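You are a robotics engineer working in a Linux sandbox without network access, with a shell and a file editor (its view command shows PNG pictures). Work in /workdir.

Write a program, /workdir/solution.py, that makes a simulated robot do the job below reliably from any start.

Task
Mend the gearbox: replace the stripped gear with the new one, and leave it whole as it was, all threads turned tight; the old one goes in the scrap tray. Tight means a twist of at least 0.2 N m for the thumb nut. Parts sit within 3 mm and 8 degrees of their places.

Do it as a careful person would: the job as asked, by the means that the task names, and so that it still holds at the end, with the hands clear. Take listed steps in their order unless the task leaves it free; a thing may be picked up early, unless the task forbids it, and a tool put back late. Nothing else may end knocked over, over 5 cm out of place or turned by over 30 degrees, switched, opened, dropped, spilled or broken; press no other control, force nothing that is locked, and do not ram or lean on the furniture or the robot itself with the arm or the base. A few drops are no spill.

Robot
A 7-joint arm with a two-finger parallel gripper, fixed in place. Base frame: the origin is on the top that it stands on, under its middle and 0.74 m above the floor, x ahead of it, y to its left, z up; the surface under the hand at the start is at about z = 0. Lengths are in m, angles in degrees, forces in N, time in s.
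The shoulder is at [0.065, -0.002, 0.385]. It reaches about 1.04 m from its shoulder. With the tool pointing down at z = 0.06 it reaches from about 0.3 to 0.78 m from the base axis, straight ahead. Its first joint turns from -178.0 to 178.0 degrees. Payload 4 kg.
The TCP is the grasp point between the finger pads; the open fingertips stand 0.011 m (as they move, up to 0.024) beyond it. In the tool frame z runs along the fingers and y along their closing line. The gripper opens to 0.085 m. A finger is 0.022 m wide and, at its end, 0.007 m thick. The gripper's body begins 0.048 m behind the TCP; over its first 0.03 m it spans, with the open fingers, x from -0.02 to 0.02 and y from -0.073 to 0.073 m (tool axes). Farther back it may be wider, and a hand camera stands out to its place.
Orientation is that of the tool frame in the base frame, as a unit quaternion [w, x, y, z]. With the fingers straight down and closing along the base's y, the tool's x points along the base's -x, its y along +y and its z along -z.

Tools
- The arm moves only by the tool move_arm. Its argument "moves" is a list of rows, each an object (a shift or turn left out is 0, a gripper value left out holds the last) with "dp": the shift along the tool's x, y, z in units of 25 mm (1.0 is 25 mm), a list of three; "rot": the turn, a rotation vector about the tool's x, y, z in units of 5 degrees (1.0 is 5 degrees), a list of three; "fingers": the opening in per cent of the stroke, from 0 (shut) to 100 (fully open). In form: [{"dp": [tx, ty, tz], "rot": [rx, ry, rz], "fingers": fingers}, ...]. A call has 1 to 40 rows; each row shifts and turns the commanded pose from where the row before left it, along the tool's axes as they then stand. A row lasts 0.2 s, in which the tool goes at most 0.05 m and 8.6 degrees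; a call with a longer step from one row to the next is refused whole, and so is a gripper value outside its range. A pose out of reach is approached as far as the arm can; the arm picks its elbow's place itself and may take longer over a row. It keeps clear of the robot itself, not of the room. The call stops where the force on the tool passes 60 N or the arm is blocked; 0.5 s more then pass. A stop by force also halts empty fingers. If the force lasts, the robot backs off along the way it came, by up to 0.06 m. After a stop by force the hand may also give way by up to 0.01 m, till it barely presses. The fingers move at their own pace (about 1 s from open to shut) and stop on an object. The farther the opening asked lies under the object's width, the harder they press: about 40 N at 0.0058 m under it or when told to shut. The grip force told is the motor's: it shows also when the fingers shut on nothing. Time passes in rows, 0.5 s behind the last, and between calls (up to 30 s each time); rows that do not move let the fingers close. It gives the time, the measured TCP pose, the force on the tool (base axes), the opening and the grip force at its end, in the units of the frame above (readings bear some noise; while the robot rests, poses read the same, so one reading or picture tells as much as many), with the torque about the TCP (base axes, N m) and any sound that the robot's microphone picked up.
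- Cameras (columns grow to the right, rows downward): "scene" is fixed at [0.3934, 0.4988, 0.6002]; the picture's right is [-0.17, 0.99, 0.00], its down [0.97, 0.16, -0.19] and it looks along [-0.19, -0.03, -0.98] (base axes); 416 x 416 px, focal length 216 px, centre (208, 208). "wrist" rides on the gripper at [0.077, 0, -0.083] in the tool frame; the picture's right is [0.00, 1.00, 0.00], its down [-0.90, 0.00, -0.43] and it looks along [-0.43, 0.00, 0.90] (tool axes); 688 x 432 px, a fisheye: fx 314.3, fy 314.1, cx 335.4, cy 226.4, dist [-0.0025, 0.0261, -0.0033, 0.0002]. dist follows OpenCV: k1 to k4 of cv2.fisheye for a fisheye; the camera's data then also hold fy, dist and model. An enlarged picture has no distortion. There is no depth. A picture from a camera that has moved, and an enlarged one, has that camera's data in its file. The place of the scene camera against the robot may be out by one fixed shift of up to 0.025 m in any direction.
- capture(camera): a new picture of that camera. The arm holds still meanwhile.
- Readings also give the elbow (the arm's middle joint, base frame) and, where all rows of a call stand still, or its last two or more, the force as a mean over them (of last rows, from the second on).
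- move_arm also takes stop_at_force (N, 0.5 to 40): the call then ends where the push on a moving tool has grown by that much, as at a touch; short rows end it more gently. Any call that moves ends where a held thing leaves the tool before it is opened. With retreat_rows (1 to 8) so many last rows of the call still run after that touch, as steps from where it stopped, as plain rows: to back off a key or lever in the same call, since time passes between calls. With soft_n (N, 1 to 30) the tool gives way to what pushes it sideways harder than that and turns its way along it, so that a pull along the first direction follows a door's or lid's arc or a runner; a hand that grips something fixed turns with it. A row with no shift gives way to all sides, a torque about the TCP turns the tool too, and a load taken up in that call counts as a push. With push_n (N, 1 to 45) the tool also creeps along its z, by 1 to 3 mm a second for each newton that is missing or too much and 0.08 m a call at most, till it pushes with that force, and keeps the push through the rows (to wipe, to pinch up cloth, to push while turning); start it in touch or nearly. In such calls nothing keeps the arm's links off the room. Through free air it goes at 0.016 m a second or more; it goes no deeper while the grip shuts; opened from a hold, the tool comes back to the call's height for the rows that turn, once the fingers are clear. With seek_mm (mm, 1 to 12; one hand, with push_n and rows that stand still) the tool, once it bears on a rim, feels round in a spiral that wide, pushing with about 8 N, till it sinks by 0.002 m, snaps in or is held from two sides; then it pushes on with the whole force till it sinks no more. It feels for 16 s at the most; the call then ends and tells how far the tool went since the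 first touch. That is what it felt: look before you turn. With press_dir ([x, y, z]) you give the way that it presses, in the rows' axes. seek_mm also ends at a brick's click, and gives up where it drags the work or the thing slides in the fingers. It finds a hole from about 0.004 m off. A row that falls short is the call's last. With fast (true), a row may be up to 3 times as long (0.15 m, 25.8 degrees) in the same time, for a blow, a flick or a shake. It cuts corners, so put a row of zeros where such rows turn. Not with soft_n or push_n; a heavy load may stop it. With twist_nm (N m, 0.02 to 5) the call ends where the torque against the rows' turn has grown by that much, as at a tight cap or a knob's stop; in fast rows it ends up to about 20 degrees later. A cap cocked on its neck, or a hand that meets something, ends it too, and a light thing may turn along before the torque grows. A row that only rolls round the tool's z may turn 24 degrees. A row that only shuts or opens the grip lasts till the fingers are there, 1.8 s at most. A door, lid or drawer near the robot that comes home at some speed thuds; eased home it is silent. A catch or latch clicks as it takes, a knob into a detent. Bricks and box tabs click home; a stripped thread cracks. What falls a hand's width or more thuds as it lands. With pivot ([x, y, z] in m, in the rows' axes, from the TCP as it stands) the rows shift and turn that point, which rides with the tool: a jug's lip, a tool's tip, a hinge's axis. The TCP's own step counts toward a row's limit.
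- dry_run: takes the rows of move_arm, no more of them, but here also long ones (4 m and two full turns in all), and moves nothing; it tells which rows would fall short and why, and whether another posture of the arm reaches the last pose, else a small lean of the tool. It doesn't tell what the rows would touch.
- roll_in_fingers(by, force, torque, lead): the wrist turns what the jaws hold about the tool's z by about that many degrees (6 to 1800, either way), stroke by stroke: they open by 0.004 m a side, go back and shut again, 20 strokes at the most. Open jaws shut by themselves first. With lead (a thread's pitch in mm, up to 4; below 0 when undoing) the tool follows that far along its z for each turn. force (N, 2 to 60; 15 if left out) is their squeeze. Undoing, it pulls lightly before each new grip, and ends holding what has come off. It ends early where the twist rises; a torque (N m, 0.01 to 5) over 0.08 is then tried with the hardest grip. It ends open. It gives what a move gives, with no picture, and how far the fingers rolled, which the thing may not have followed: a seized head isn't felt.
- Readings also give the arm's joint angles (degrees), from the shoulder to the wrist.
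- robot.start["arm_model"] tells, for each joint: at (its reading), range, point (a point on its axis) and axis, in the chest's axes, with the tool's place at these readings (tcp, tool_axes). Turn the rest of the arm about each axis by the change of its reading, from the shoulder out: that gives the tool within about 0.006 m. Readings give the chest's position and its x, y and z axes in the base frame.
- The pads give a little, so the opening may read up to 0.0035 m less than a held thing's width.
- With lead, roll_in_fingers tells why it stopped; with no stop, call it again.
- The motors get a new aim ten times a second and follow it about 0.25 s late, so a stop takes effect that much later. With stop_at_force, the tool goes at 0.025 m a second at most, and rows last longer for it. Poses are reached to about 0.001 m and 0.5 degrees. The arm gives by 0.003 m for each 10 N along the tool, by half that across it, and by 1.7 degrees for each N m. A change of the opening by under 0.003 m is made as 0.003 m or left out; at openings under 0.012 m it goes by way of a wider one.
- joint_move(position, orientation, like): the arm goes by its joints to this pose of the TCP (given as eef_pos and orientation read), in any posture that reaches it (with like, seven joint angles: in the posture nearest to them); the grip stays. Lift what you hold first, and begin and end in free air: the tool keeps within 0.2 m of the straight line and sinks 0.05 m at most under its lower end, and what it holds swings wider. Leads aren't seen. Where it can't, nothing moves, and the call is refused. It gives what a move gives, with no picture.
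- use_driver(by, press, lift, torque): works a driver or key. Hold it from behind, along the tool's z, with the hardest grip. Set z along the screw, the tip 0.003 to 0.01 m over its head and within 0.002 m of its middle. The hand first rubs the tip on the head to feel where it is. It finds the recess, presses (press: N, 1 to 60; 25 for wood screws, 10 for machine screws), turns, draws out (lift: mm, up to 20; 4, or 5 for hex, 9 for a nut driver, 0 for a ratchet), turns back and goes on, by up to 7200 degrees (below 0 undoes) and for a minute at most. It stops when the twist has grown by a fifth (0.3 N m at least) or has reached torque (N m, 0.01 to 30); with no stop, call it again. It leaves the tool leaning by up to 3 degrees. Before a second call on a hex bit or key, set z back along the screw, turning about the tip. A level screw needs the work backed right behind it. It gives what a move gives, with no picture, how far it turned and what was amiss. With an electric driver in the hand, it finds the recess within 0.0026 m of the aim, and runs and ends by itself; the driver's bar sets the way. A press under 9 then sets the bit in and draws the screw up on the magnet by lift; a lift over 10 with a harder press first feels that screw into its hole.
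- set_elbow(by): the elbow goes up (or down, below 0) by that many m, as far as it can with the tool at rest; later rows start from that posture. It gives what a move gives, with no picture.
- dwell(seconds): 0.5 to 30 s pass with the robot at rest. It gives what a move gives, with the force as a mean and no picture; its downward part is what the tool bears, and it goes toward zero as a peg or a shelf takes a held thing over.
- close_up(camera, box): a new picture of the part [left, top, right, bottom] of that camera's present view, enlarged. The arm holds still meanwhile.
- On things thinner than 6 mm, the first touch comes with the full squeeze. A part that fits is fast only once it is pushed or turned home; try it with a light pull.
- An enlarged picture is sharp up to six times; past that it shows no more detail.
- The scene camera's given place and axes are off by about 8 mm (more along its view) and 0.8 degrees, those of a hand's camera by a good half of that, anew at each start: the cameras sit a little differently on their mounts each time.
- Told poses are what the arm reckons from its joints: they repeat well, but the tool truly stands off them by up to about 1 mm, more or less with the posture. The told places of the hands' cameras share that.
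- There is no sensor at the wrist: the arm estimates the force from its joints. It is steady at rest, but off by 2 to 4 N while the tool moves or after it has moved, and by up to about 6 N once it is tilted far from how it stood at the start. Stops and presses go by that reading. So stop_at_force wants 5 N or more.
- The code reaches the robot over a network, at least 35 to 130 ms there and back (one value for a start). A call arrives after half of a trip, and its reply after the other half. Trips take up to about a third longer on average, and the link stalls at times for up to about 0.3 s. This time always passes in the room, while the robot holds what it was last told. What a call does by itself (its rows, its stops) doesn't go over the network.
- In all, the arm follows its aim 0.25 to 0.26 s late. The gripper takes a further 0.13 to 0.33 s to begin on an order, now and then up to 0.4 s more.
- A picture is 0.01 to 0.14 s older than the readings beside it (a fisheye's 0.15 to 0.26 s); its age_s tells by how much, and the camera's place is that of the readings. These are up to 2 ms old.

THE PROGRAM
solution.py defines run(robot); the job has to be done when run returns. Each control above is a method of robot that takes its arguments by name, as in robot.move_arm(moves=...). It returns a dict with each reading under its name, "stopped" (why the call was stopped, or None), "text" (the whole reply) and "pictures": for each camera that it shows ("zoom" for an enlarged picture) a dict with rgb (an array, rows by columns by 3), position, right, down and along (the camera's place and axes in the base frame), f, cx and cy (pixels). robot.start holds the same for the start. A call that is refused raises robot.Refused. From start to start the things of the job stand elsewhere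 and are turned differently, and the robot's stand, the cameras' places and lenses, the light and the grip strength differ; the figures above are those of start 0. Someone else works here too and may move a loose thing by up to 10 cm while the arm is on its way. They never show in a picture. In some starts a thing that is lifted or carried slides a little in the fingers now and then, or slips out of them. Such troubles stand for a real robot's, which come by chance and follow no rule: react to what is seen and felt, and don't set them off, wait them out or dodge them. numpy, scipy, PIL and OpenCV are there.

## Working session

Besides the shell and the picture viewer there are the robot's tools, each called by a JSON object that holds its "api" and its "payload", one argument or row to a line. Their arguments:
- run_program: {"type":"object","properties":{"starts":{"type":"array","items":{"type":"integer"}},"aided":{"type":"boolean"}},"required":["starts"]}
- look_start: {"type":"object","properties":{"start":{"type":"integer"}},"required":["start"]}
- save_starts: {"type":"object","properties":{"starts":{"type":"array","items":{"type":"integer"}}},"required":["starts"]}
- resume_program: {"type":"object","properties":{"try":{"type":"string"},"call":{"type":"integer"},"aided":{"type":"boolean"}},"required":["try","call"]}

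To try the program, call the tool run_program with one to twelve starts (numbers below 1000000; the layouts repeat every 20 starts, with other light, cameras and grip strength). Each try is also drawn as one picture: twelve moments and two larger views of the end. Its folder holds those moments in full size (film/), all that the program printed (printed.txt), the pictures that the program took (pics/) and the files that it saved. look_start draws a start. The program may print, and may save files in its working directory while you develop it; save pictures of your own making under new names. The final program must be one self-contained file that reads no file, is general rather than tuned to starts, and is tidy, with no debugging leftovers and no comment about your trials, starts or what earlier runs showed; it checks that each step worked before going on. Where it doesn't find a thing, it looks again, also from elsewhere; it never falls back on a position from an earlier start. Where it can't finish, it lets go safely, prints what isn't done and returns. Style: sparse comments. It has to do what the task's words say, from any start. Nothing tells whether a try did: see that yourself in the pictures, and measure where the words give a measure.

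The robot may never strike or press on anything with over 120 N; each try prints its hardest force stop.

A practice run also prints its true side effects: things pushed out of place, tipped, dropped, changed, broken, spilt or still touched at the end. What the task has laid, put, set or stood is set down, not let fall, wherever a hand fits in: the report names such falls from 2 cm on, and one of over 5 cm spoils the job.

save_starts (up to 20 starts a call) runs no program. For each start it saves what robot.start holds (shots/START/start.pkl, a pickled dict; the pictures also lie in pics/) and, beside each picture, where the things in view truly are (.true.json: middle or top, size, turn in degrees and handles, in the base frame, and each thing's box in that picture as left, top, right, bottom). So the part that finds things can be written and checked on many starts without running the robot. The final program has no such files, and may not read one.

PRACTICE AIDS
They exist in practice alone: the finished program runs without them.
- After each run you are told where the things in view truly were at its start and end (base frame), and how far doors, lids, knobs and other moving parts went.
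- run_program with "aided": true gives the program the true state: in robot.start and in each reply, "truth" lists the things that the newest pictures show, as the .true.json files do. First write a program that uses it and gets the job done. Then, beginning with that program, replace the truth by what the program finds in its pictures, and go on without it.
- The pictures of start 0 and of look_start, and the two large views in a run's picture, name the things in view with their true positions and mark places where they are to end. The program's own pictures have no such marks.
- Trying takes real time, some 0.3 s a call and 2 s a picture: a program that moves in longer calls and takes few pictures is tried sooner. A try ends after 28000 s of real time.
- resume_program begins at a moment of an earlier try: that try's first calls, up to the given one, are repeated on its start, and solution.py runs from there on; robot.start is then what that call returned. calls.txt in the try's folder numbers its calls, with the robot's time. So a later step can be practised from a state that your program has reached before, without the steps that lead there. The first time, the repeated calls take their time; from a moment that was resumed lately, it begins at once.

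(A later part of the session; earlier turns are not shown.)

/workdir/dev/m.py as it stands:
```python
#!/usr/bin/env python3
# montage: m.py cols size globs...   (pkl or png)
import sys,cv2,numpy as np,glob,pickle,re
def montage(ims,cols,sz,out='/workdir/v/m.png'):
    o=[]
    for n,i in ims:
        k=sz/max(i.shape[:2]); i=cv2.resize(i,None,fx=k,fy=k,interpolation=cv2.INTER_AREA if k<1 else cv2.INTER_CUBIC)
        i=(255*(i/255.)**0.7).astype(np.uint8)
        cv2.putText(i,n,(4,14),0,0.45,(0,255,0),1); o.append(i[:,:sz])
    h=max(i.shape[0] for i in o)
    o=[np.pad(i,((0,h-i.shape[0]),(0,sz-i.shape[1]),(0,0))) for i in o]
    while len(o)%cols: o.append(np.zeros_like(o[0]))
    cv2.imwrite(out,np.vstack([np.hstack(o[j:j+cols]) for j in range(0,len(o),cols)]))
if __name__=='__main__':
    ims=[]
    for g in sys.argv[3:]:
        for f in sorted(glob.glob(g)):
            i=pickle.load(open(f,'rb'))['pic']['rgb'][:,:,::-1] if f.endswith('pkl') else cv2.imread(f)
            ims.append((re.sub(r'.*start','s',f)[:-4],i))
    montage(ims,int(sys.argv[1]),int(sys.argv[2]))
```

```bash
cd /workdir && cat dev/p5_job.py; cat dev/h.py dev/x2.py
```

```text
# ---------------------------------------------------------------- job

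TRAVEL = 118.0  # a carried part's lowest point clears the gearbox at this height
HOVER = 45.0
STROKE = 290.0
BACK_LEAN = 38.0  # leaning back any farther brings the camera down to the bench


def tipped(yaw, tilt):
    return turn(UP, yaw) @ turn(SIDE, -tilt)


def about(yaw, steps):
    return [yaw + sign * step for step in steps for sign in ((1, -1) if step else (1,))]


class Job:
    def __init__(self, robot):
        self.robot = robot
        self.arm = Arm(robot)
        self.bench = Bench(self.arm)
        self.untouched = list(self.bench.fitted)
        self.part = self.held = self.last_seen = None
        self.todo = ["finding the parts"]

    def grasp(self, part, pose, yaw, lean):
        """The tool pose and the width for gripping the part when it lies in this pose."""
        height, width = part.grip - 15, part.width
        if tilt_of(pose.R) > 135 and part.round:
            wheel = max(part.solids, key=lambda s: s.r)
            height, width = (wheel.z0 + wheel.z1) / 2, 2 * wheel.r
        R = hand(yaw, lean)
        tool = Pose(pose([0, 0, height]) - 15 * R[:, 2], R)
        tips = hand_points(width + 3)
        tips = tips[tips[:, 2] > -20]
        for _ in range(15):
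            if tool(tips)[:, 2].min() > 2 and not within(part.solids, pose.local(tool(tips)), 0.5).any():
                break
            tool = tool.shifted(UP)
        return tool, width

    def righting_grasps(self, part, pose):
        """Grips from the front of the bench that lie as nearly along a fallen part's axis as can be."""
        front, tilt = heading(self.bench.box.R[:, 1]), tilt_of(pose.R)
        yaws = about(front, (0, 20, 40, 60)) if tilt > 165 else [heading(-pose.R[:, 2])]
        grasps = [self.grasp(part, pose, yaw, min(lean, tilt))
                  for lean in (65, 52) for yaw in yaws if abs(wrap(yaw - front)) < 70]
        return [grasp for grasp in grasps if self.arm.at_ease(grasp[0])]

    def plan(self, part):
        """The best free way to grip the part: tool pose, width and opening."""
        arm, pose = self.arm, part.pose
        tilt, azimuth, r = tilt_of(pose.R), arm.azimuth(pose.p), arm.distance(pose.p)
        lean = 0 if 250 < r < 700 else np.degrees(np.arcsin(np.clip((r - np.clip(r, 290, 675)) / 320, -0.5, 0.7)))
        if not part.round:
            if tilt > 35:
                raise Trouble(f"the {part.name} lies on its side")
            yaws = about(heading(pose.R[:, 0]), (0, 180))
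        elif 10 < tilt < 165:
            yaws = about(heading(pose.R[:, 2]), (0, 180))
        else:
            yaws = about(azimuth, (0, 15, 30)) if lean else about(self.bench.yaw, range(0, 135, 15))
        if not part.round or 10 < tilt < 165:
            yaws = [min(yaws, key=lambda yaw: abs(wrap(yaw - azimuth)))]
        grasps = self.righting_grasps(part, pose) if tilt > 35 else []
        grasps += [self.grasp(part, pose, yaw, lean) for yaw in yaws]
        for margin, spare in ((5, 24), (2, 14), (0, 8)):
            for tool, width in grasps:
                if self.bench.clear(tool, width + spare, part, margin):
                    return tool, width, width + spare
        raise Trouble(f"there is no room to grip the {part.name}")

    def close_on(self, part, width):
        arm = self.arm
        arm.grip(0)
        if not width - 4 < arm.gap < width + 3:
            arm.grip(width + 12)
            raise Trouble(f"the fingers missed the {part.name}")
        axis = arm.pose.R.T @ (UP if tilt_of(part.pose.R) < 10 else part.pose.R[:, 2]) * [1, 0, 1]
        axis /= norm(axis)
        middle = arm.pose.local(part.pose(part.middle)) * [1, 0, 1]
        self.held = Pose(middle - axis * part.middle[2], np.array([np.cross(axis, SIDE), -SIDE, axis]).T)
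        self.part, part.pose, arm.holding = part, None, arm.gap

    def skew(self):
        """The tilt that the held part has when the tool points straight down."""
        return np.degrees(np.arctan2(-self.held.R[0, 2], -self.held.R[2, 2]))

    def height(self, R):
        """The height of the TCP at which the hand and its load clear the gearbox."""
        if not self.arm.holding:
            return TRAVEL + 26
        return TRAVEL + max(26, self.part.depth(R @ self.held.R) - R[2] @ self.held.p)

    def lift(self):
        arm = self.arm
        if arm.rise(self.height(arm.pose.R), step=8, touch=22):
            raise Stuck(f"the {self.part.name} doesn't come free")

    def let_go(self):
        arm, part = self.arm, self.part
        part.pose = arm.pose @ self.held
        arm.grip(arm.gap + 16)
        arm.rise(arm.pose.p[2] + HOVER, step=15, rest=2)

    def on_stud(self, part):
        x, y, z = self.bench.box.local(part.pose.p)
        return part in self.bench.nuts and np.hypot(abs(x) - STUD_X, y) < 5 and z > 80 and tilt_of(part.pose.R) < 12

    def pick(self, part):
        """Finds the part and lifts it in whatever grip it allows."""
        arm, bench = self.arm, self.bench
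        known = part in self.untouched
        self.untouched = [p for p in self.untouched if p is not part]
        for _ in range(5):
            lost = part.pose is None
            if lost:
                bench.search(part, self.last_seen)
            self.last_seen = part.pose(part.middle)
            if self.on_stud(part):
                self.unscrew(part)
                return self.lift()
            tool, width, gap = self.plan(part)
            arm.travel(tool.shifted(UP * HOVER), self.height(tool.R), gap=gap)
            arm.raise_elbow()
            if not known:
                if not bench.confirm(part):
                    bench.mistaken += [self.last_seen] * lost
                    continue
                tool, width, gap = self.plan(part)
                if norm((tool.p - arm.pose.p) * FLAT) > 14 or norm(rotvec(tool.R.T @ arm.pose.R)) > 12:
                    continue
                arm.go(tool.shifted(UP * (HOVER - 10)), gap=gap)
            if arm.go(tool, step=8, touch=12):
                arm.rise(arm.pose.p[2] + HOVER, step=10)
                raise Trouble(f"the fingers met something at the {part.name}")
            self.close_on(part, width)
            return self.lift()
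        raise Trouble(f"the {part.name} can't be made out from close by")

    def fetch(self, part):
        """Lifts the part in a straight grip; sets it down and grips it anew as often as that takes."""
        for _ in range(6):
            if self.arm.holding:
                self.lift()
            else:
                self.pick(part)
            if abs(self.skew()) < 6 and norm(self.held.p - [0, 0, part.grip]) < 11:
                return
            self.park(part)
        raise Trouble(f"the {part.name} can't be set upright")

    def inspect(self):
        """Sees how the part now sits between the fingers."""
        arm, part = self.arm, self.part
        pads = Pose(np.array([0, 0, 15.0]), np.eye(3))
        guesses = [arm.pose @ Pose(pads.p + [0, 0, slid], turn(SIDE, pitch)) @ pads.inverse() @ self.held
                   for slid in (0, 6, 12, -6) for pitch in (0, 7, -7, 15, -15)]
        close = arm.zoom(guesses[0](part.middle), part.radius + 10)
        pose, share = recognise(close, part, guesses, 9, 0.6, [4, 4, 4, 0.7, 5, 0.7])
        if share > MATCH:
            self.held = arm.pose.inverse() @ Pose(pose.p, trued(pose.R, guesses[0].R[:, 2], 2.5))

    def descend(self, goal, force):
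        """Lets the part down toward the goal till it bears; returns how far over the goal that is."""
        tool = goal @ self.held.inverse()
        self.arm.go(tool.shifted(-6 * UP), step=4, touch=force)
        return (self.arm.pose @ self.held).p[2] - goal.p[2]

    def hover(self, goal, clearance):
        arm, tool = self.arm, goal @ self.held.inverse()
        arm.travel(tool.shifted(UP * (clearance + 14)), max(self.height(tool.R), self.height(arm.pose.R)), step=25)
        arm.raise_elbow()
        self.inspect()
        arm.go((goal @ self.held.inverse()).shifted(UP * clearance), step=10)

    def resting_place(self, part):
        """A free place for the held part, as upright as this grip allows."""
        arm, bench, skew = self.arm, self.bench, self.skew()
        tilt = max(abs(skew) - BACK_LEAN, 0)
        if tilt > part.steady:
            tilt = min(rest for rest in part.rests if rest >= tilt)
        front = heading(bench.box.R[:, 1])
        yaws = about(front, (0, 20, 40, 55)) if tilt > part.steady else about(bench.yaw, (0, 45, 90))
        yaws = yaws if part.round else [bench.yaw]
        for spot in bench.places(part, arm.pose.p):
            for yaw in yaws:
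                yaw += 180 * (skew < 0 and part.steady < tilt < 180)
                goal = part.resting(spot, tipped(yaw, np.copysign(tilt, skew)))
                tool = goal @ self.held.inverse()
                if tilt_of(-tool.R) > 10 and not arm.at_ease(tool):
                    continue
                if bench.clear(tool.shifted(6 * UP), arm.gap + 16, part, 8) and (tilt <= part.steady or any(
                        bench.clear(grip, width + 24, part, 10) for grip, width in self.righting_grasps(part, goal))):
                    return goal
        raise Trouble(f"there is no place to put the {part.name}")

    def park(self, part):
        goal = self.resting_place(part)
        self.hover(goal, 45)
        if not -4.5 < self.descend(goal, 6) < 6:
            self.bench.taken.append(goal.p * FLAT)
            raise Trouble(f"the place for the {part.name} isn't free")
        self.let_go()
        if tilt_of(goal.R) <= part.steady:
            part.pose = standing(part.pose.p * FLAT, heading(part.pose.R[:, 0]))

    def scrap(self, gear):
        arm, bench, tray = self.arm, self.bench, self.bench.tray
        if tray.pose is not None:
            self.last_seen = tray.pose.p
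            self.hover(standing(tray.pose.p, bench.yaw), TRAVEL - 14)
            load = self.held(gear.skin)
            bench.confirm(tray, 35, Block(load.min(0), load.max(0)))
        if tray.pose is None:
            self.park(gear)
            bench.search(tray, self.last_seen)
            raise Trouble("the scrap tray had been moved")
        goal = standing(tray.pose.p * FLAT + 4 * UP, bench.yaw)
        arm.travel((goal @ self.held.inverse()).shifted(40 * UP), self.height(arm.pose.R), step=25)
        if self.descend(goal, 6) > 8:
            raise Trouble("the gear met something in the scrap tray")
        self.let_go()

    def scrapped(self):
        bench = self.bench
        for thing in (bench.tray, bench.old):
            bench.search(thing, thing.pose.p)
        return (np.abs(bench.tray.pose.local(bench.old.pose(bench.old.middle))) < [50, 40, 45]).all()

    def mount(self, part):
        arm, bench = self.arm, self.bench
        seat, nut = bench.seat(part), part in bench.nuts
        top = STUD_TOP if nut or part is bench.bridge else SHAFT_TOP
        goal = standing(seat.p * FLAT + UP * THREAD_TOP, arm.azimuth(seat.p)) if nut else standing(seat.p, bench.yaw)
        self.hover(goal, top - goal.p[2] + 5)
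        if abs(self.skew()) > 12:
            raise Trouble(f"the {part.name} has turned in the fingers")
        for tries_left in (2, 1, 0):
            if self.descend(goal, 8 if tries_left == 2 else 12) < 2.5:
                break
            if not tries_left:
                raise Trouble(f"the {part.name} doesn't go home")
            arm.send([{}] * 3, push_n=8, seek_mm=4)
            goal = Pose((arm.pose @ self.held).p * FLAT + goal.p * UP, goal.R)
        if nut:
            self.screw_on(part)
        else:
            self.let_go()
        part.pose = seat
        if not bench.confirm(part, 8) or norm(part.pose.p - seat.p) > 3 or tilt_of(part.pose.R) > 6:
            raise Trouble(f"the {part.name} doesn't sit in its place")
        part.pose = seat

    def wind_up(self, nut, foot, roll):
        """Brings the open fingers round the nut, with the wrist rolled for the next stroke."""
        arm = self.arm
        tool = Pose(foot + UP * nut.grip, hand(arm.azimuth(foot) + roll))
        arm.send([fingers(nut.width + 8)] + roll_rows(roll - arm.roll()))
        if norm(arm.pose.p - tool.p) > 1 and arm.go(tool, step=8, touch=15):
            raise Trouble("the fingers met something at the thumb nut")

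    def unscrew(self, nut):
        arm, local = self.arm, self.bench.box.local(nut.pose.p)
        foot = self.bench.box([np.copysign(STUD_X, local[0]), 0, local[2]])
        arm.travel(Pose(foot + UP * (nut.grip + 32), hand(arm.azimuth(foot))), TRAVEL + 26, gap=nut.width + 12)
        arm.raise_elbow()
        for _ in range(14):
            self.wind_up(nut, foot, -STROKE / 2)
            arm.send([fingers(0)] + roll_rows(STROKE))
            if abs(arm.gap - nut.width) > 4:
                arm.grip(nut.width + 12)
                raise Trouble("the fingers missed the thumb nut")
            z = arm.pose.p[2]
            arm.send([{"dp": [0, 0, -2 / 25]}] * 2 + [{}] * 2)
            if arm.pose.p[2] - z > 2.7 and abs(arm.force[2]) < 5.5:
                nut.pose = standing(arm.pose.p - UP * nut.grip)
                return self.close_on(nut, nut.width)
            arm.go(arm.pose.shifted(UP * (z - arm.pose.p[2])))
            foot[2] = min(foot[2] + PITCH * STROKE / 360, THREAD_TOP + 1)
        arm.grip(nut.width + 12)
        raise Trouble("the thumb nut doesn't come off")

    def screw_on(self, nut):
        arm, seat = self.arm, self.bench.seat(nut)
        foot = seat.p * FLAT + UP * THREAD_TOP
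        nut.pose = standing(foot)
        arm.grip(nut.width + 8)
        arm.go(Pose(foot + UP * nut.grip, hand(arm.azimuth(foot))))
        for _ in range(18):
            self.wind_up(nut, foot, STROKE / 2)
            arm.send([fingers(0), {"dp": [0, 0, 1.2 / 25]}] + roll_rows(-STROKE), twist_nm=0.25)
            foot[2] = max(foot[2] - PITCH * (STROKE / 2 - arm.roll()) / 360, seat.p[2])
            if arm.stopped and foot[2] < seat.p[2] + 2:
                arm.read(self.robot.roll_in_fingers(by=60, force=40, torque=0.3, lead=PITCH))
                if "twist" in arm.stopped:
                    arm.grip(nut.width + 12)
                    return arm.rise(arm.pose.p[2] + HOVER, step=15, rest=2)
        arm.grip(nut.width + 12)
        raise Trouble("the thumb nut doesn't get tight")

    def persist(self, step, part):
        """Fetches the part and does the step with it; after a mishap, looks again and starts over."""
        arm = self.arm
        for _ in range(7):
            try:
                self.fetch(part)
                return step(part)
            except (Trouble, self.robot.Refused) as trouble:
                print(f"{part.name}: {trouble}")
                if isinstance(trouble, Dropped):
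                    arm.grip(part.width + 12)
                    self.last_seen = arm.pose.p
                elif isinstance(trouble, Stuck):
                    self.let_go()
                if not arm.holding:
                    part.pose = None
        raise Trouble(f"the {part.name} can't be managed")

    def work(self):
        bench = self.bench
        bench.find_gearbox()
        bench.survey()
        steps = [(f"taking off the {part.name}", self.park, part) for part in bench.fitted[:-1]]
        steps += [("scrapping the stripped gear", self.scrap, bench.old)]
        steps += [(f"fitting the {part.name}", self.mount, part)
                  for part in [bench.new, bench.black, bench.blue, bench.disc, bench.bridge] + bench.nuts]
        self.todo = [text for text, _, _ in steps] + ["checking the scrap tray"]
        for _, step, part in steps:
            self.persist(step, part)
            self.todo.pop(0)
        for _ in range(3):
            if self.scrapped():
                return self.todo.clear()
            self.persist(self.scrap, bench.old)

    def withdraw(self):
        for step in (self.lift, lambda: self.park(self.part)) * 3:
            with suppress(Trouble, self.robot.Refused):
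                if self.arm.holding:
                    step()
        with suppress(Trouble, self.robot.Refused):
            if self.arm.holding:
                self.arm.go(self.arm.pose.shifted(-UP * self.arm.pose.p[2]), step=4, touch=6)
                self.let_go()
            self.arm.rise(250)


def run(robot):
    job = Job(robot)
    try:
        job.work()
    except (Trouble, robot.Refused) as trouble:
        print(f"Stopped: {trouble}.")
    job.withdraw()
    print("Not done: " + "; ".join(job.todo) + "." if job.todo else "The gearbox is mended.")


# ---- dev harness
import pickle, traceback, time, sys
np.set_printoptions(precision=1, suppress=True, linewidth=200)
LOG = open('log.txt', 'w')
def log(*a):
    LOG.write(' '.join(str(x) for x in a) + '\n'); LOG.flush()
_print = print
def print(*a):
    log('PRINT', *a); _print(*a)
TN = {'bridge': 'bearing bridge', 'gearbox': 'bearing bridge', 'scrap tray': 'scrap'}
class Proxy:
    def __init__(s, r): s.r = r; s.start = r.start; s.Refused = r.Refused; s.o = r.start; s.n = 0; s.k = 0
    def __getattr__(s, name):
        def call(**kw):
            s.n += 1
            who = '<'.join(f.name for f in traceback.extract_stack()[-2::-1] if f.name not in ('send', 'go', 'call', 'run', 'work', 'persist', '<module>', '_run'))[:44]
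            try: o = getattr(s.r, name)(**kw)
            except s.Refused as e: log(s.n, name, 'REFUSED', e); raise
            s.o = o
            if name in ('capture', 'close_up'):
                s.pic = list(o['pictures'].values())[0]
                if name == 'capture': s.save('wide')
            else:
                opt = {k: v for k, v in kw.items() if k != 'moves'}
                ex = [l for l in o['text'].split('\n') if l.split(':')[0] not in KNOWN and not (o['stopped'] and l.startswith('stopped'))]
                log(s.n, f"{o['t']:.0f}", name if name != 'move_arm' else '', who, opt or '', 'p', np.array(o['eef_pos']) * 1000, 'F', o['ft_force'], 'Mz', o['moment'][2], 'gap', round(o['opening'] * 1000, 1), 'q', np.array(o['joint angles']).astype(int), (o['stopped'] or '')[:70], ex or '')
            return o
        return call
    def save(s, tag, **more):
        s.k += 1; a = s.job.arm; b = s.job.bench.box
        pickle.dump(dict(pic=s.pic, p=a.pose.p, R=a.pose.R, gap=a.gap, fix=a.fix, truth=s.o.get('truth'), box=b and (b.p, b.R), **more), open('%03d_%s.pkl' % (s.k, tag), 'wb'))
    def true(s, thing, p):
        T = [t for t in s.o.get('truth') or [] if t['name'] == TN.get(thing.name, thing.name)]
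        if not T: return None, None
        t = min(T, key=lambda t: norm(np.array(t.get('centre', t.get('top'))) * 1000 - p))
        return np.array(t.get('centre', t.get('top'))) * 1000, t
KNOWN = ['t', 'eef_pos', 'orientation', 'ft_force', 'mean force', 'moment', 'opening', 'gripper_force', 'joint angles', 'elbow', "joints allow a turn about the tool's z of", 'chest position', 'chest axes']
_recognise, _calibrate, _run = recognise, calibrate, run
def recognise(view, thing, guesses, reach, grain, sigma):
    t0 = time.process_time(); pose, share = _recognise(view, thing, guesses, reach, grain, sigma)
    who = sys._getframe(1).f_code.co_name
    if who in ('calibrate',): return pose, share
    PX.save(who + '_' + thing.name.replace(' ', '')[:8], name=thing.name, guesses=[(g.p, g.R) for g in guesses], args=(reach, grain, sigma), pose=(pose.p, pose.R), share=share)
    c, t = PX.true(thing, pose(thing.middle)); c = c if c is None else c + UP * {'gearbox': -25, 'scrap tray': 10}.get(thing.name, 0)
    log('  SEE', PX.k, who, thing.name, 'share %.2f' % share, pose.p, 'tilt %.0f' % tilt_of(pose.R), 'dguess', pose.p - guesses[0].p, *(() if c is None else ('ERR', pose(thing.middle) - c, 'tilt', t.get('tilt'), 'yaw', t.get('yaw'))), '%.1fs' % (time.process_time() - t0))
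    return pose, share
def calibrate(views, box, nut):
    fix, box = _calibrate(views, box, nut); log('CAL', np.round(fix, 2).tolist(), box.p, '%.2f' % heading(box.R[:, 0])); return fix, box
_init = Job.__init__
def _i(self, robot): robot.job = self; _init(self, robot)
Job.__init__ = _i
def run(robot):
    global PX
    PX = Proxy(robot)
    try: _run(PX)
    except Exception: log(traceback.format_exc()); _print('EXCEPTION', traceback.format_exc()[-300:])
_screw_on = Job.screw_on
def _so(self, nut):
    _screw_on(self, nut)
    if not PX.o.get('truth'): return
    arm = self.arm; foot = self.bench.seat(nut).p
    arm.picture(); y0 = PX.true(nut, foot + UP * 8)[1]
    self.wind_up(nut, foot, 30); arm.send([fingers(0)] + [{"rot": [0, 0, 1]}] * 12); arm.grip(nut.width + 12); arm.rise(arm.pose.p[2] + HOVER, step=15, rest=2)
    arm.picture(); y1 = PX.true(nut, foot + UP * 8)[1]
    log('TIGHT further', wrap(y0['yaw'] - y1['yaw']), y0['centre'], y1['centre'])
Job.screw_on = _so
```

```bash
cd /workdir && cat dev/l.sh; grep -n "PRINT" runs/013_start*/log.txt | cut -c1-150; cat dev/tl.py; cat dev/t13.py | head -60
```

```text
#!/bin/bash
sed -e 's/the commanded pose is now the measured one//; s/stopped in row [0-9]*: the force on the tool changed by as much as was as[a-z]*/TOUCH/; s/<_run_code.*_module[a-z_]*//; s/<_run_[a-z_<]*//; s/<_r[a-z_]* / /; s/<_ / /; s/  */ /g; s/\[ /[/g; s/ ]/]/g' "$@"
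runs/013_start0/log.txt:370:PRINT The gearbox is mended.
runs/013_start12/log.txt:249:PRINT blue gear: it slipped out of the fingers
runs/013_start12/log.txt:407:PRINT The gearbox is mended.
runs/013_start13/log.txt:365:PRINT The gearbox is mended.
runs/013_start15/log.txt:65:PRINT thumb nut: it slipped out of the fingers
runs/013_start15/log.txt:385:PRINT The gearbox is mended.
runs/013_start16/log.txt:188:PRINT new gear: it slipped out of the fingers
runs/013_start16/log.txt:282:PRINT thumb nut: it slipped out of the fingers
runs/013_start16/log.txt:348:PRINT thumb nut: the thumb nut doesn't get tight
runs/013_start16/log.txt:380:PRINT thumb nut: the place for the thumb nut isn't free
runs/013_start16/log.txt:388:PRINT thumb nut: the place for the thumb nut isn't free
runs/013_start16/log.txt:396:PRINT thumb nut: it slipped out of the fingers
runs/013_start16/log.txt:468:PRINT thumb nut: the thumb nut doesn't get tight
runs/013_start16/log.txt:486:PRINT thumb nut: it slipped out of the fingers
runs/013_start16/log.txt:488:PRINT Stopped: the thumb nut can't be managed.
runs/013_start16/log.txt:490:PRINT Not done: fitting the thumb nut; fitting the thumb nut; checking the scrap tray.
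runs/013_start3/log.txt:62:PRINT thumb nut: it slipped out of the fingers
runs/013_start3/log.txt:300:PRINT thumb nut: it slipped out of the fingers
runs/013_start3/log.txt:306:PRINT thumb nut: the arm didn't get there: out of reach
runs/013_start3/log.txt:362:PRINT thumb nut: the arm didn't get there: out of reach
runs/013_start3/log.txt:364:PRINT thumb nut: the arm didn't get there: out of reach
runs/013_start3/log.txt:376:PRINT thumb nut: the arm didn't get there: out of reach
runs/013_start3/log.txt:378:PRINT thumb nut: the arm didn't get there: out of reach
runs/013_start3/log.txt:380:PRINT thumb nut: the arm didn't get there: out of reach
runs/013_start3/log.txt:381:PRINT Stopped: the thumb nut can't be managed.
runs/013_start3/log.txt:386:PRINT Not done: fitting the thumb nut; fitting the thumb nut; checking the scrap tray.
runs/013_start4/log.txt:63:PRINT thumb nut: it slipped out of the fingers
runs/013_start4/log.txt:174:PRINT blue gear: it slipped out of the fingers
runs/013_start4/log.txt:432:PRINT The gearbox is mended.
runs/013_start6/log.txt:227:PRINT blue gear: it slipped out of the fingers
runs/013_start6/log.txt:379:PRINT The gearbox is mended.
runs/013_start7/log.txt:319:PRINT thumb nut: it slipped out of the fingers
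runs/013_start7/log.txt:385:PRINT The gearbox is mended.
runs/013_start8/log.txt:397:PRINT The gearbox is mended.
import sys,glob,pickle,re,time
sys.path.insert(0,'/workdir/dev')
for f in ('p0_head','p1_shapes','p2_vision','p3_arm','p4_bench','p5_job'): exec(open(f'/workdir/dev/{f}.py').read())
from m import montage
np.set_printoptions(precision=2,suppress=True,linewidth=170)
def load(f,fix=np.zeros(6)):
    d=pickle.load(open(f,'rb')); v=View(d['pic'],fix,Pose(d['p'],d['R']),d['gap']); v.truth=d.get('truth'); v.gap=d['gap']; v.name=re.sub(r'.*start','s',f)[:-4]; return v
def truth(v,name,near=None):
    T=[t for t in v.truth if t['name']==name]
    if not T: return None
    return min(T,key=lambda t:norm(np.array(t['centre'])*1000-(v.tool.p if near is None else near)))
def draw(v,solids,pose,crop=0,im=None):
    im=v.rgb[:,:,::-1].copy() if im is None else im
    P,T,s=outline(v,solids,pose,1.5); uv=v.pixel(pose(P))
    k=1
    if crop and len(uv):
        lo=np.maximum(uv.min(0)-crop,0).astype(int); hi=(uv.max(0)+crop).astype(int); im=im[lo[1]:hi[1],lo[0]:hi[0]]; uv=uv-lo
        k=688/max(im.shape[:2]); im=cv2.resize(im,None,fx=k,fy=k,interpolation=cv2.INTER_CUBIC); uv=(uv+.5)*k-.5
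    for u in uv: cv2.circle(im,tuple(np.round(u*8).astype(int)),12,(255,0,255),-1,cv2.LINE_AA,3)
    return v.name,im
class _A: pass
BENCH=Bench(_A()); TH={t.name:t for t in BENCH.things+[BENCH.gearbox]}
def load2(f):
    d=pickle.load(open(f,'rb')); v=load(f,d['fix']); v.d=d
    if 'name' in d: v.thing=TH[d['name']]; v.fit=Pose(*d['pose']); v.guesses=[Pose(*g) for g in d['guesses']]
    return v
exec(open('/workdir/dev/tl.py').read())
for q in ([26,55,60,99,-56,60,-98],[-38,58,-51,97,56,53,99],[-91,29,-15,74,-172,-76,173],[65.0, 29.2, -6.7, 90.6, 3.7, 60.5, 107.3]):
  for s3 in (1,-1):
    for s5 in (1,-1):
      for s7 in (1,-1):
        R=turn(UP,q[0])@turn(SIDE,q[1])@turn(UP,s3*q[2])@turn(SIDE,q[3])@turn(UP,s5*q[4])@turn(SIDE,q[5])@turn(UP,s7*q[6]+180)
        if tilt_of(-R)<3: print(q,s3,s5,s7,round(heading(R[:,0])))
d=pickle.load(open('shots/0/start.pkl','rb')); print(np.round(d['arm_model']['axis'],2)); print(d['arm_model']['range'])
```

View /workdir/start0/pics/000_scene.png

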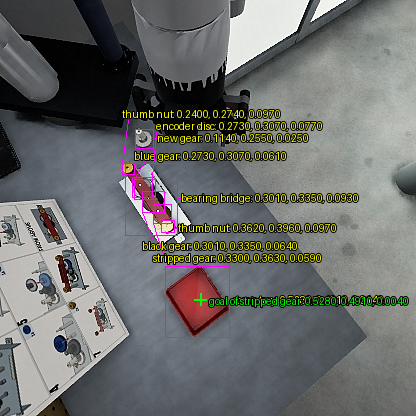

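```bash
cd /workdir && sed -n '278,312p;376,400p;480,490p' runs/013_start16/log.txt | dev/l.sh | cut -c1-210
```

```text
285 572 pick<fetch {'stop_at_force': 12} p [27.4 -410.5 28.1] F [-0.4, -0.2, 1.7] Mz 0.0 gap 51.3 q [-94 52 0 113 -1 14 6] 
286 573 grip<close_on<pick<fetch p [27.4 -410.5 28.1] F [-0.3, -0.4, 2.2] Mz -0.01 gap 26.9 q [-94 52 0 113 -1 14 6] 
287 579 rise<lift<pick<fetch {'stop_at_force': 22} p [26.9 -411.2 145.3] F [-0.2, -0.5, 0.2] Mz -0.18 gap 26.9 q [-95 36 0 112 0 31 4] 
288 580 travel<hover<mount p [120.2 -413.1 146.7] F [-1.7, -2.3, 1.2] Mz 0.19 gap 0.0 q [-82 36 -1 111 1 32 0] stopped in row 5: the held thing left the tool; the commanded pose is 
PRINT thumb nut: it slipped out of the fingers
289 582 grip p [120.6 -412.9 146.6] F [-2.0, -1.8, 1.6] Mz 0.15 gap 38.9 q [-82 36 -1 111 1 32 0] 
290 583 rise<travel<overlook<search<pick<fetch p [120.1 -413.7 200.5] F [-0.7, -1.3, -1.3] Mz -0.26 gap 38.9 q [-82 30 -1 108 0 41 0] 
291 585 travel<overlook<search<pick<fetch p [126.9 -500. 369.7] F [0.3, -0.1, 1.4] Mz -0.09 gap 85.1 q [-82 28 0 75 0 75 0] 
 SEE 37 spot thumb nut share 0.48 [-105.3 -352.1 -0.6] tilt 5 dguess [1.7 -1.8 -0.6] ERR [6.1 -3.7 -1.1] tilt 180 yaw -145.0 0.3s
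294 588 travel<pick<fetch p [-106.7 -350.9 144.1] F [-2.3, -0.7, -0.9] Mz 0.04 gap 51.3 q [-113 34 2 117 -3 28 28] 
295 590 travel<pick<fetch p [-106.2 -350.8 72.2] F [-1.4, -0.6, 0.3] Mz 0.03 gap 51.3 q [-114 45 1 118 -4 17 29] 
 SEE 38 confirm thumb nut share 0.49 [-110.4 -349.8 -4.5] tilt 2 dguess [-5.2 2.3 -3.9] ERR [1.4 -1.5 -5.] tilt 180 yaw -145.0 0.1s
297 591 pick<fetch p [-110. -349.6 60.9] F [0.5, -0.6, -1.7] Mz 0.18 gap 51.3 q [-115 46 1 118 -4 15 29] 
298 593 pick<fetch {'stop_at_force': 12} p [-110.8 -350.1 26.1] F [-1.1, 0.2, -1.2] Mz 0.14 gap 51.3 q [-115 51 1 117 -4 11 29] 
299 595 grip<close_on<pick<fetch p [-110.9 -350.3 26.1] F [-1.4, 0.1, -0.5] Mz 0.17 gap 26.9 q [-115 51 1 117 -4 11 29] 
300 600 rise<lift<pick<fetch {'stop_at_force': 22} p [-110.2 -349.5 149.3] F [-1.9, -1.5, -2.4] Mz -0.15 gap 26.9 q [-115 34 1 116 -1 29 27] 
301 603 travel<hover<mount p [127.7 -413. 150.6] F [-2.3, -0.2, -1.5] Mz -0.09 gap 26.9 q [-78 36 3 111 -3 33 3] 
 SEE 39 inspect thumb nut share 0.42 [128.5 -413. 119.8] tilt 6 dguess [0.9 -0.4 -0.2] ERR [1.4 -1.2 -4.7] tilt 180 yaw -135.0 0.3s
303 604 hover<mount p [127. -415.9 136.8] F [-0.8, -0.1, 0.1] Mz 0.05 gap 26.9 q [-78 40 3 105 -3 39 3] 
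304 606 descend<mount {'stop_at_force': 8} p [126.9 -417.5 119.6] F [0.1, -3.5, 0.7] Mz 0.08 gap 26.9 q [-78 42 3 105 -3 37 3] 
305 607 grip<screw_on<_so<mount p [126.4 -416.4 119.8] F [-0.8, -1.6, -0.2] Mz -0.02 gap 34.7 q [-78 42 3 105 -3 37 3] 
306 608 screw_on<_so<mount p [127.3 -413.8 123.] F [0.1, 0.1, 1.0] Mz -0.17 gap 34.7 q [-79 39 2 111 -4 29 4] 
307 611 wind_up<screw_on<_so<mount p [126.7 -413.4 122.3] F [-1.7, -0.4, -1.0] Mz 0.01 gap 34.7 q [-108 48 -41 110 49 40 101] 
308 618 screw_on<_so<mount {'twist_nm': 0.25} p [126.5 -413.5 123.4] F [-1.9, 1.8, 5.3] Mz 0.01 gap 14.0 q [-47 50 52 113 -55 47 -93] 
309 623 wind_up<screw_on<_so<mount p [127.2 -414.2 121.1] F [-1.1, -0.5, -0.1] Mz 0.07 gap 34.7 q [-114 54 -53 110 59 48 92] 
310 628 screw_on<_so<mount {'twist_nm': 0.25} p [126.8 -413.8 123.4] F [-2.3, 1.3, 5.9] Mz -0.18 gap 14.0 q [-47 50 52 113 -56 46 -93] 
311 634 wind_up<screw_on<_so<mount p [127. -413.6 119.8] F [-0.3, 0.0, 0.5] Mz 0.06 gap 34.7 q [-114 54 -52 110 59 48 92] 
312 635 wind_up<screw_on<_so<mount {'stop_at_force': 15} p [127.3 -413.9 121.7] F [-0.5, -0.9, 0.9] Mz -0.02 gap 34.7 q [-114 54 -52 110 59 48 92] 
313 640 screw_on<_so<mount {'twist_nm': 0.25} p [126.5 -413.8 123.5] F [0.0, 1.8, 6.6] Mz -0.07 gap 14.0 q [-47 50 52 113 -56 46 -93] 
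314 646 wind_up<screw_on<_so<mount p [127.6 -414.6 120.] F [0.2, -1.5, -0.7] Mz -0.02 gap 34.7 q [-112 52 -50 110 57 46 93] 
315 652 screw_on<_so<mount {'twist_nm': 0.25} p [126.2 -414. 123.4] F [-3.5, -0.1, 9.4] Mz 0.08 gap 14.0 q [-46 50 53 113 -57 47 -92] 
316 658 wind_up<screw_on<_so<mount p [126.7 -413.4 119.4] F [-0.3, 0.3, -0.5] Mz -0.06 gap 34.7 q [-112 52 -48 110 57 45 94] 
317 663 screw_on<_so<mount {'twist_nm': 0.25} p [126.7 -413.9 119.] F [-2.3, -1.3, 2.6] Mz 0.06 gap 26.9 q [-46 51 53 113 -57 47 -93] 
318 668 wind_up<screw_on<_so<mount p [127.1 -414.2 117.7] F [-1.7, -1.4, -0.5] Mz 0.04 gap 34.7 q [-112 52 -48 110 57 45 94] 
319 674 screw_on<_so<mount {'twist_nm': 0.25} p [126.6 -413.7 117.7] F [-4.4, -0.1, 2.2] Mz -0.19 gap 26.9 q [-46 51 52 113 -58 46 -91] 
383 876 travel<hover<park<fetch p [-2.6 -384.6 84.8] F [-1.1, 0.5, -0.1] Mz 0.15 gap 26.9 q [-90 54 -3 95 20 55 16] 
 SEE 45 inspect thumb nut share 0.36 [-3.5 -381.4 78.2] tilt 106 dguess [4.7 -5.1 6.7] ERR [0.9 0.3 2.8] tilt 88 yaw -144.0 0.3s
385 877 hover<park<fetch p [-6.6 -381. 63.1] F [0.6, -0.8, 2.3] Mz 0.03 gap 26.9 q [-84 66 0 80 20 73 15] 
386 880 descend<park<fetch {'stop_at_force': 6} p [-7.5 -381.4 41.8] F [-3.4, -1.4, 0.9] Mz -0.45 gap 26.9 q [-84 69 0 79 20 72 15] TOUCH 
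PRINT thumb nut: the place for the thumb nut isn't free
387 884 rise<lift<fetch {'stop_at_force': 22} p [-6.2 -380.3 144.5] F [0.2, 0.1, 1.3] Mz -0.21 gap 26.9 q [-84 57 0 82 19 80 18] 
388 888 travel<hover<park<fetch p [53.1 -345.9 144.8] F [-3.4, -2.4, -2.7] Mz 0.38 gap 26.9 q [-166 63 -49 138 33 -5 63] 
389 889 travel<hover<park<fetch p [53. -346.1 80.5] F [-2.8, -1.6, -3.1] Mz 0.45 gap 26.9 q [-162 72 -39 136 37 -13 67] 
390 892 set_elbow raise_elbow<hover<park<fetch {'by': 0.3} p [52.7 -347.2 80.5] F [-2.8, -1.7, -3.6] Mz 0.54 gap 26.9 q [-141 61 -12 136 72 -37 28] ['out of reach, approached as far as the arm can: row 1']
 SEE 46 inspect thumb nut share 0.39 [62.8 -354.7 64.4] tilt 163 dguess [5.3 -4.8 -11.2] ERR [1.9 -1. -9.7] tilt 162 yaw -166.0 0.4s
392 894 hover<park<fetch p [44.2 -339.4 73.9] F [-4.0, -3.1, -5.2] Mz 0.71 gap 26.9 q [-155 75 -11 128 95 -47 25] 
393 897 descend<park<fetch {'stop_at_force': 6} p [44.4 -339. 23.2] F [-2.2, -1.3, -4.0] Mz 0.35 gap 26.9 q [-154 83 -9 123 94 -48 28] 
PRINT thumb nut: the place for the thumb nut isn't free
394 902 rise<lift<fetch {'stop_at_force': 22} p [43.9 -338.6 147.5] F [-3.3, -4.0, -5.5] Mz 0.57 gap 26.9 q [-155 63 -12 134 98 -49 17] 
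395 907 travel<hover<park<fetch p [-2.1 -326.6 149.3] F [-0.1, -0.9, 0.9] Mz -0.01 gap 26.9 q [-55 52 51 109 155 -56 -117] 
396 909 travel<hover<park<fetch p [-1.5 -326.2 89.3] F [-0.7, -0.2, 1.1] Mz -0.05 gap 26.9 q [-58 58 46 109 150 -49 -115] 
397 910 set_elbow raise_elbow<hover<park<fetch {'by': 0.3} p [-1.5 -326.3 89.5] F [0.8, 0.1, 1.5] Mz -0.16 gap 26.9 q [-72 51 23 109 175 -43 -140] ['out of reach, approached as far as the arm can: row 1']
 SEE 47 inspect thumb nut share 0.38 [-2.5 -322.7 78.] tilt 91 dguess [4.9 -6.3 5.3] ERR [0.7 1.3 0.9] tilt 89 yaw -145.0 0.4s
399 914 hover<park<fetch p [-2.8 -325.1 84.1] F [-0.8, -1.6, -1.0] Mz -0.18 gap 26.9 q [-59 50 28 145 176 22 -61] ['out of reach, approached as far as the arm can: row 13 (row 13: joint 4, 5 at its end (1 is at
400 920 hover<park<fetch p [5. -327.5 81.4] F [-0.8, -1.7, -1.4] Mz -0.06 gap 0.0 q [-126 87 -76 144 111 102 28] stopped in row 1: the held thing left the tool; the commanded pose is 
PRINT thumb nut: it slipped out of the fingers
401 922 grip p [5. -327.6 81.4] F [-0.9, -1.8, -1.3] Mz -0.03 gap 38.9 q [-126 87 -76 144 111 102 27] 
402 923 rise<travel<overlook<search<pick<fetch p [4.9 -326.8 199.9] F [-0.2, -0.5, -2.2] Mz -0.05 gap 38.9 q [-131 66 -94 141 86 94 36] 
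403 928 travel<overlook<search<pick<fetch p [126.5 -500.1 369.7] F [-2.1, -3.3, -1.5] Mz 0.03 gap 85.1 q [-117 51 -82 74 50 93 -37] 
404 931 set_elbow raise_elbow<overlook<search<pick<fetch {'by': 0.3} p [126.8 -500.1 369.8] F [-2.5, 0.0, -0.8] Mz -0.12 gap 85.1 q [-95 30 -21 75 10 76 -8] ['out of reach, approached as far as the arm can: row
485 1202 travel<hover<park<fetch p [17. -478.8 143.5] F [-0.9, -0.6, -3.1] Mz 0.06 gap 26.9 q [-112 44 -28 102 37 38 116] 
486 1204 travel<hover<park<fetch p [18.2 -478.6 79.1] F [1.0, -0.6, -1.6] Mz 0.13 gap 26.9 q [-108 50 -22 104 42 29 110] 
487 1205 set_elbow raise_elbow<hover<park<fetch {'by': 0.3} p [18. -478.7 79.1] F [0.0, -1.3, -0.4] Mz -0.02 gap 26.9 q [-105 49 -18 104 36 27 116] ['out of reach, approached as far as the arm can: row 1']
 SEE 55 inspect thumb nut share 0.38 [13.9 -484.4 67.3] tilt 177 dguess [-3.4 -4.7 -8.9] ERR [-2.8 -4. -6.2] tilt 175 yaw -153.0 0.2s
489 1206 hover<park<fetch p [20.8 -473.2 73.4] F [0.8, 0.6, -0.9] Mz 0.0 gap 26.9 q [-99 48 -11 108 40 20 109] 
490 1209 descend<park<fetch {'stop_at_force': 6} p [21.9 -474.8 40.2] F [-1.0, -1.2, 2.0] Mz 0.3 gap 0.0 q [-96 52 -7 108 42 16 107] stopped in row 10: the held thing left the tool; the commanded pose is 
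PRINT thumb nut: it slipped out of the fingers
491 1210 grip p [21.9 -474.7 40.2] F [-2.8, -0.2, -2.0] Mz 0.25 gap 38.9 q [-96 52 -7 108 42 16 107] 
PRINT Stopped: the thumb nut can't be managed.
492 1212 rise<withdraw p [20.7 -473.5 248.8] F [-0.5, -1.5, -1.3] Mz 0.0 gap 38.9 q [-110 30 -27 101 26 46 124] 
PRINT Not done: fitting the thumb nut; fitting the thumb nut; checking the scrap tray.
```

```bash
cd /workdir && sed -n '56,84p;296,312p' runs/013_start3/log.txt | dev/l.sh | cut -c1-210
```

```text
63 153 unscrew<pick<fetch p [126. -414.8 123.3] F [0.6, 1.2, 3.2] Mz 0.04 gap 26.8 q [-113 53 -51 110 58 48 94] 
64 154 unscrew<pick<fetch p [126.2 -415. 126.2] F [0.6, -0.2, -0.7] Mz 0.06 gap 26.8 q [-113 53 -52 109 57 48 94] 
65 155 grip<close_on<unscrew<pick<fetch p [126.2 -414.9 126.2] F [0.6, -0.2, -0.7] Mz 0.06 gap 26.8 q [-113 53 -52 109 57 48 94] 
66 157 rise<lift<pick<fetch {'stop_at_force': 22} p [126.1 -414.6 145.4] F [0.6, -0.9, -0.2] Mz -0.06 gap 26.8 q [-114 51 -53 109 54 50 96] 
67 162 travel<hover<park p [26.4 -410.8 145.4] F [0.5, -1.1, 1.2] Mz 0.07 gap 26.8 q [-105 37 -15 112 18 31 -12] 
68 162 travel<hover<park p [25.9 -410.9 140.] F [-0.2, -1.1, 1.9] Mz -0.06 gap 0.0 q [-105 38 -15 112 18 31 -12] stopped in row 1: the held thing left the tool; the commanded pose is ['heard: thud']
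PRINT thumb nut: it slipped out of the fingers
69 164 grip p [26. -411. 140.1] F [-0.4, -1.1, 1.7] Mz -0.09 gap 38.8 q [-105 38 -15 112 18 31 -12] 
70 165 rise<travel<overlook<search<pick<fetch p [26.3 -410.8 200.4] F [1.3, 0.2, -1.0] Mz 0.01 gap 38.8 q [-107 31 -18 109 14 40 -8] 
71 167 travel<overlook<search<pick<fetch p [126.4 -501.2 369.7] F [-0.2, -0.1, -1.2] Mz 0.05 gap 85.2 q [-95 30 -22 74 11 77 -8] 
72 168 set_elbow raise_elbow<overlook<search<pick<fetch {'by': 0.3} p [126.3 -501.2 369.7] F [-0.3, -0.1, -0.9] Mz 0.09 gap 85.2 q [-88 28 -9 75 4 76 -3] ['out of reach, approached as far as the arm can: row 1'
 SEE 13 spot thumb nut share 0.51 [-23. -312.1 -1.] tilt 6 dguess [3.9 -2.8 -1.] ERR [3.5 -5.4 -1.5] tilt 180 yaw 140.0 0.3s
75 172 travel<pick<fetch p [-23.7 -311.1 143.8] F [0.5, -1.5, -0.4] Mz 0.01 gap 51.2 q [-107 30 -2 129 3 20 11] 
76 173 travel<pick<fetch p [-23.7 -311.1 71.2] F [0.2, -1.1, 0.9] Mz 0.04 gap 51.2 q [-105 42 0 130 4 6 10] 
 SEE 14 confirm thumb nut share 0.53 [-27. -309. -4.7] tilt 2 dguess [-4. 3.1 -3.7] ERR [-0.1 -2.7 -5.2] tilt 180 yaw 140.0 0.1s
78 174 pick<fetch p [-26.8 -309.3 60.4] F [-0.6, -1.2, 0.3] Mz 0.07 gap 51.2 q [-106 44 0 130 4 4 11] 
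79 176 pick<fetch {'stop_at_force': 12} p [-26.8 -309.1 25.6] F [0.3, -1.6, 1.7] Mz 0.0 gap 51.2 q [-105 51 0 130 4 -1 11] 
80 178 grip<close_on<pick<fetch p [-26.8 -309.1 25.8] F [0.4, -1.8, 2.0] Mz 0.01 gap 26.8 q [-105 51 0 130 4 -1 11] 
81 184 rise<lift<pick<fetch {'stop_at_force': 22} p [-26.7 -309.2 149.2] F [0.0, -0.7, 0.3] Mz 0.03 gap 26.8 q [-108 29 -2 129 3 21 11] 
82 184 travel<hover<park p [-33.3 -330.3 148.5] F [-0.8, -0.5, -0.3] Mz 0.03 gap 26.8 q [-109 31 -4 125 5 24 10] 
83 186 travel<hover<park p [-33.5 -330.9 89.7] F [0.1, -0.5, -0.4] Mz 0.12 gap 26.8 q [-107 40 -2 126 6 13 9] 
 SEE 15 inspect thumb nut share 0.40 [-33.9 -330.7 58.3] tilt 6 dguess [-0.4 0.1 -0.9] ERR [-0.9 -1.9 -6.2] tilt 180 yaw 140.0 0.3s
85 187 hover<park p [-33.3 -334. 76.7] F [-0.2, -0.5, 0.6] Mz 0.06 gap 26.8 q [-105 43 -1 120 6 20 8] 
86 191 descend<park {'stop_at_force': 6} p [-33. -334.1 26.8] F [0.8, 0.6, 4.4] Mz 0.19 gap 26.8 q [-104 51 0 120 6 13 8] 
87 192 grip<let_go<park p [-33. -334. 26.8] F [0.7, -0.4, -0.1] Mz 0.18 gap 42.8 q [-104 51 0 120 6 13 8] 
88 194 rise<let_go<park p [-33.1 -334.2 71.1] F [-0.1, -0.4, 0.0] Mz 0.07 gap 42.8 q [-104 44 0 120 5 19 8] 
89 195 rise<travel<unscrew<pick<fetch p [-32.8 -333.7 143.5] F [0.5, -0.8, -0.6] Mz 0.12 gap 42.8 q [-105 34 -1 119 4 31 9] 
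90 198 travel<unscrew<pick<fetch p [125. -587.2 147.6] F [-1.2, -1.1, -0.1] Mz 0.02 gap 38.8 q [-85 53 -3 72 3 55 -1] 
91 200 wind_up<unscrew<pick<fetch p [125.2 -588.3 147.9] F [-0.1, -1.6, 1.3] Mz 0.14 gap 34.8 q [-58 62 55 74 -52 69 -112] 
303 613 pick<fetch p [-33.2 -332.1 60.8] F [-0.2, -0.3, 0.6] Mz 0.11 gap 50.8 q [-104 45 1 126 -6 8 22] 
304 615 pick<fetch {'stop_at_force': 12} p [-32.3 -332. 25.6] F [-0.4, -0.4, 1.9] Mz 0.09 gap 50.8 q [-105 51 0 125 -6 3 22] 
305 617 grip<close_on<pick<fetch p [-32.2 -331.9 25.6] F [-0.5, -0.5, 2.4] Mz 0.09 gap 26.8 q [-105 51 0 125 -6 3 22] 
306 622 rise<lift<pick<fetch {'stop_at_force': 22} p [-32.3 -331.7 149.] F [-0.1, -0.6, 0.3] Mz 0.04 gap 0.0 q [-102 30 4 125 -5 24 20] stopped in row 16: the held thing left the tool; the commanded pose is ['h
PRINT thumb nut: it slipped out of the fingers
307 624 grip p [-32.3 -331.8 149.1] F [0.0, -0.7, 0.2] Mz 0.03 gap 38.8 q [-102 30 4 125 -5 24 20] 
308 625 rise<travel<overlook<search<pick<fetch p [-32.5 -331.2 200.8] F [-0.7, -0.5, -0.3] Mz 0.08 gap 38.8 q [-101 23 5 122 -4 34 19] 
309 628 travel<overlook<search<pick<fetch p [126.1 -500.8 369.2] F [0.0, -0.5, 0.4] Mz 0.13 gap 85.2 q [-79 28 4 75 -1 75 1] 
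 SEE 42 spot thumb nut share 0.44 [-26.7 -321.4 17.7] tilt 174 dguess [0.4 -0.3 17.7] ERR [1.7 -1.1 0.2] tilt 180 yaw 142.0 0.4s
312 634 travel<pick<fetch p [24.4 -381.2 226.1] F [-3.4, 0.5, 1.0] Mz 0.4 gap 50.4 q [-169 59 -82 145 -57 -34 109] ['out of reach, approached as far as the arm can: row 8 (row 8: joint 4 at its end (1 is at the
PRINT thumb nut: the arm didn't get there: out of reach
313 637 travel<overlook<search<pick<fetch p [126.5 -501.6 369.4] F [0.0, -0.4, -0.2] Mz 0.2 gap 85.2 q [-116 47 -73 73 -135 -90 146] 
314 639 set_elbow raise_elbow<overlook<search<pick<fetch {'by': 0.3} p [126.4 -501.8 369.5] F [-0.6, -1.3, 0.8] Mz 0.11 gap 85.2 q [-91 29 -15 74 -172 -76 173] ['out of reach, approached as far as the arm can: 
 SEE 44 spot thumb nut share 0.46 [-24.1 -327.7 -0.5] tilt 6 dguess [2.2 -5.4 -0.5] ERR [4. -5.7 -1.1] tilt 180 yaw 142.0 0.4s
317 643 travel<pick<fetch p [-24.5 -325.2 143.9] F [0.1, -1.8, 0.4] Mz 0.01 gap 51.2 q [-133 38 -39 125 -132 -32 147] 
318 645 travel<pick<fetch p [-23.5 -325.9 72.4] F [0.7, -1.0, 0.9] Mz 0.14 gap 51.2 q [-122 46 -24 127 -116 -19 132] 
319 646 set_elbow raise_elbow<pick<fetch {'by': 0.3} p [-23.8 -326. 72.5] F [0.0, -0.9, 0.8] Mz 0.11 gap 51.2 q [-118 45 -19 127 -123 -16 139] ['out of reach, approached as far as the arm can: row 1']
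```

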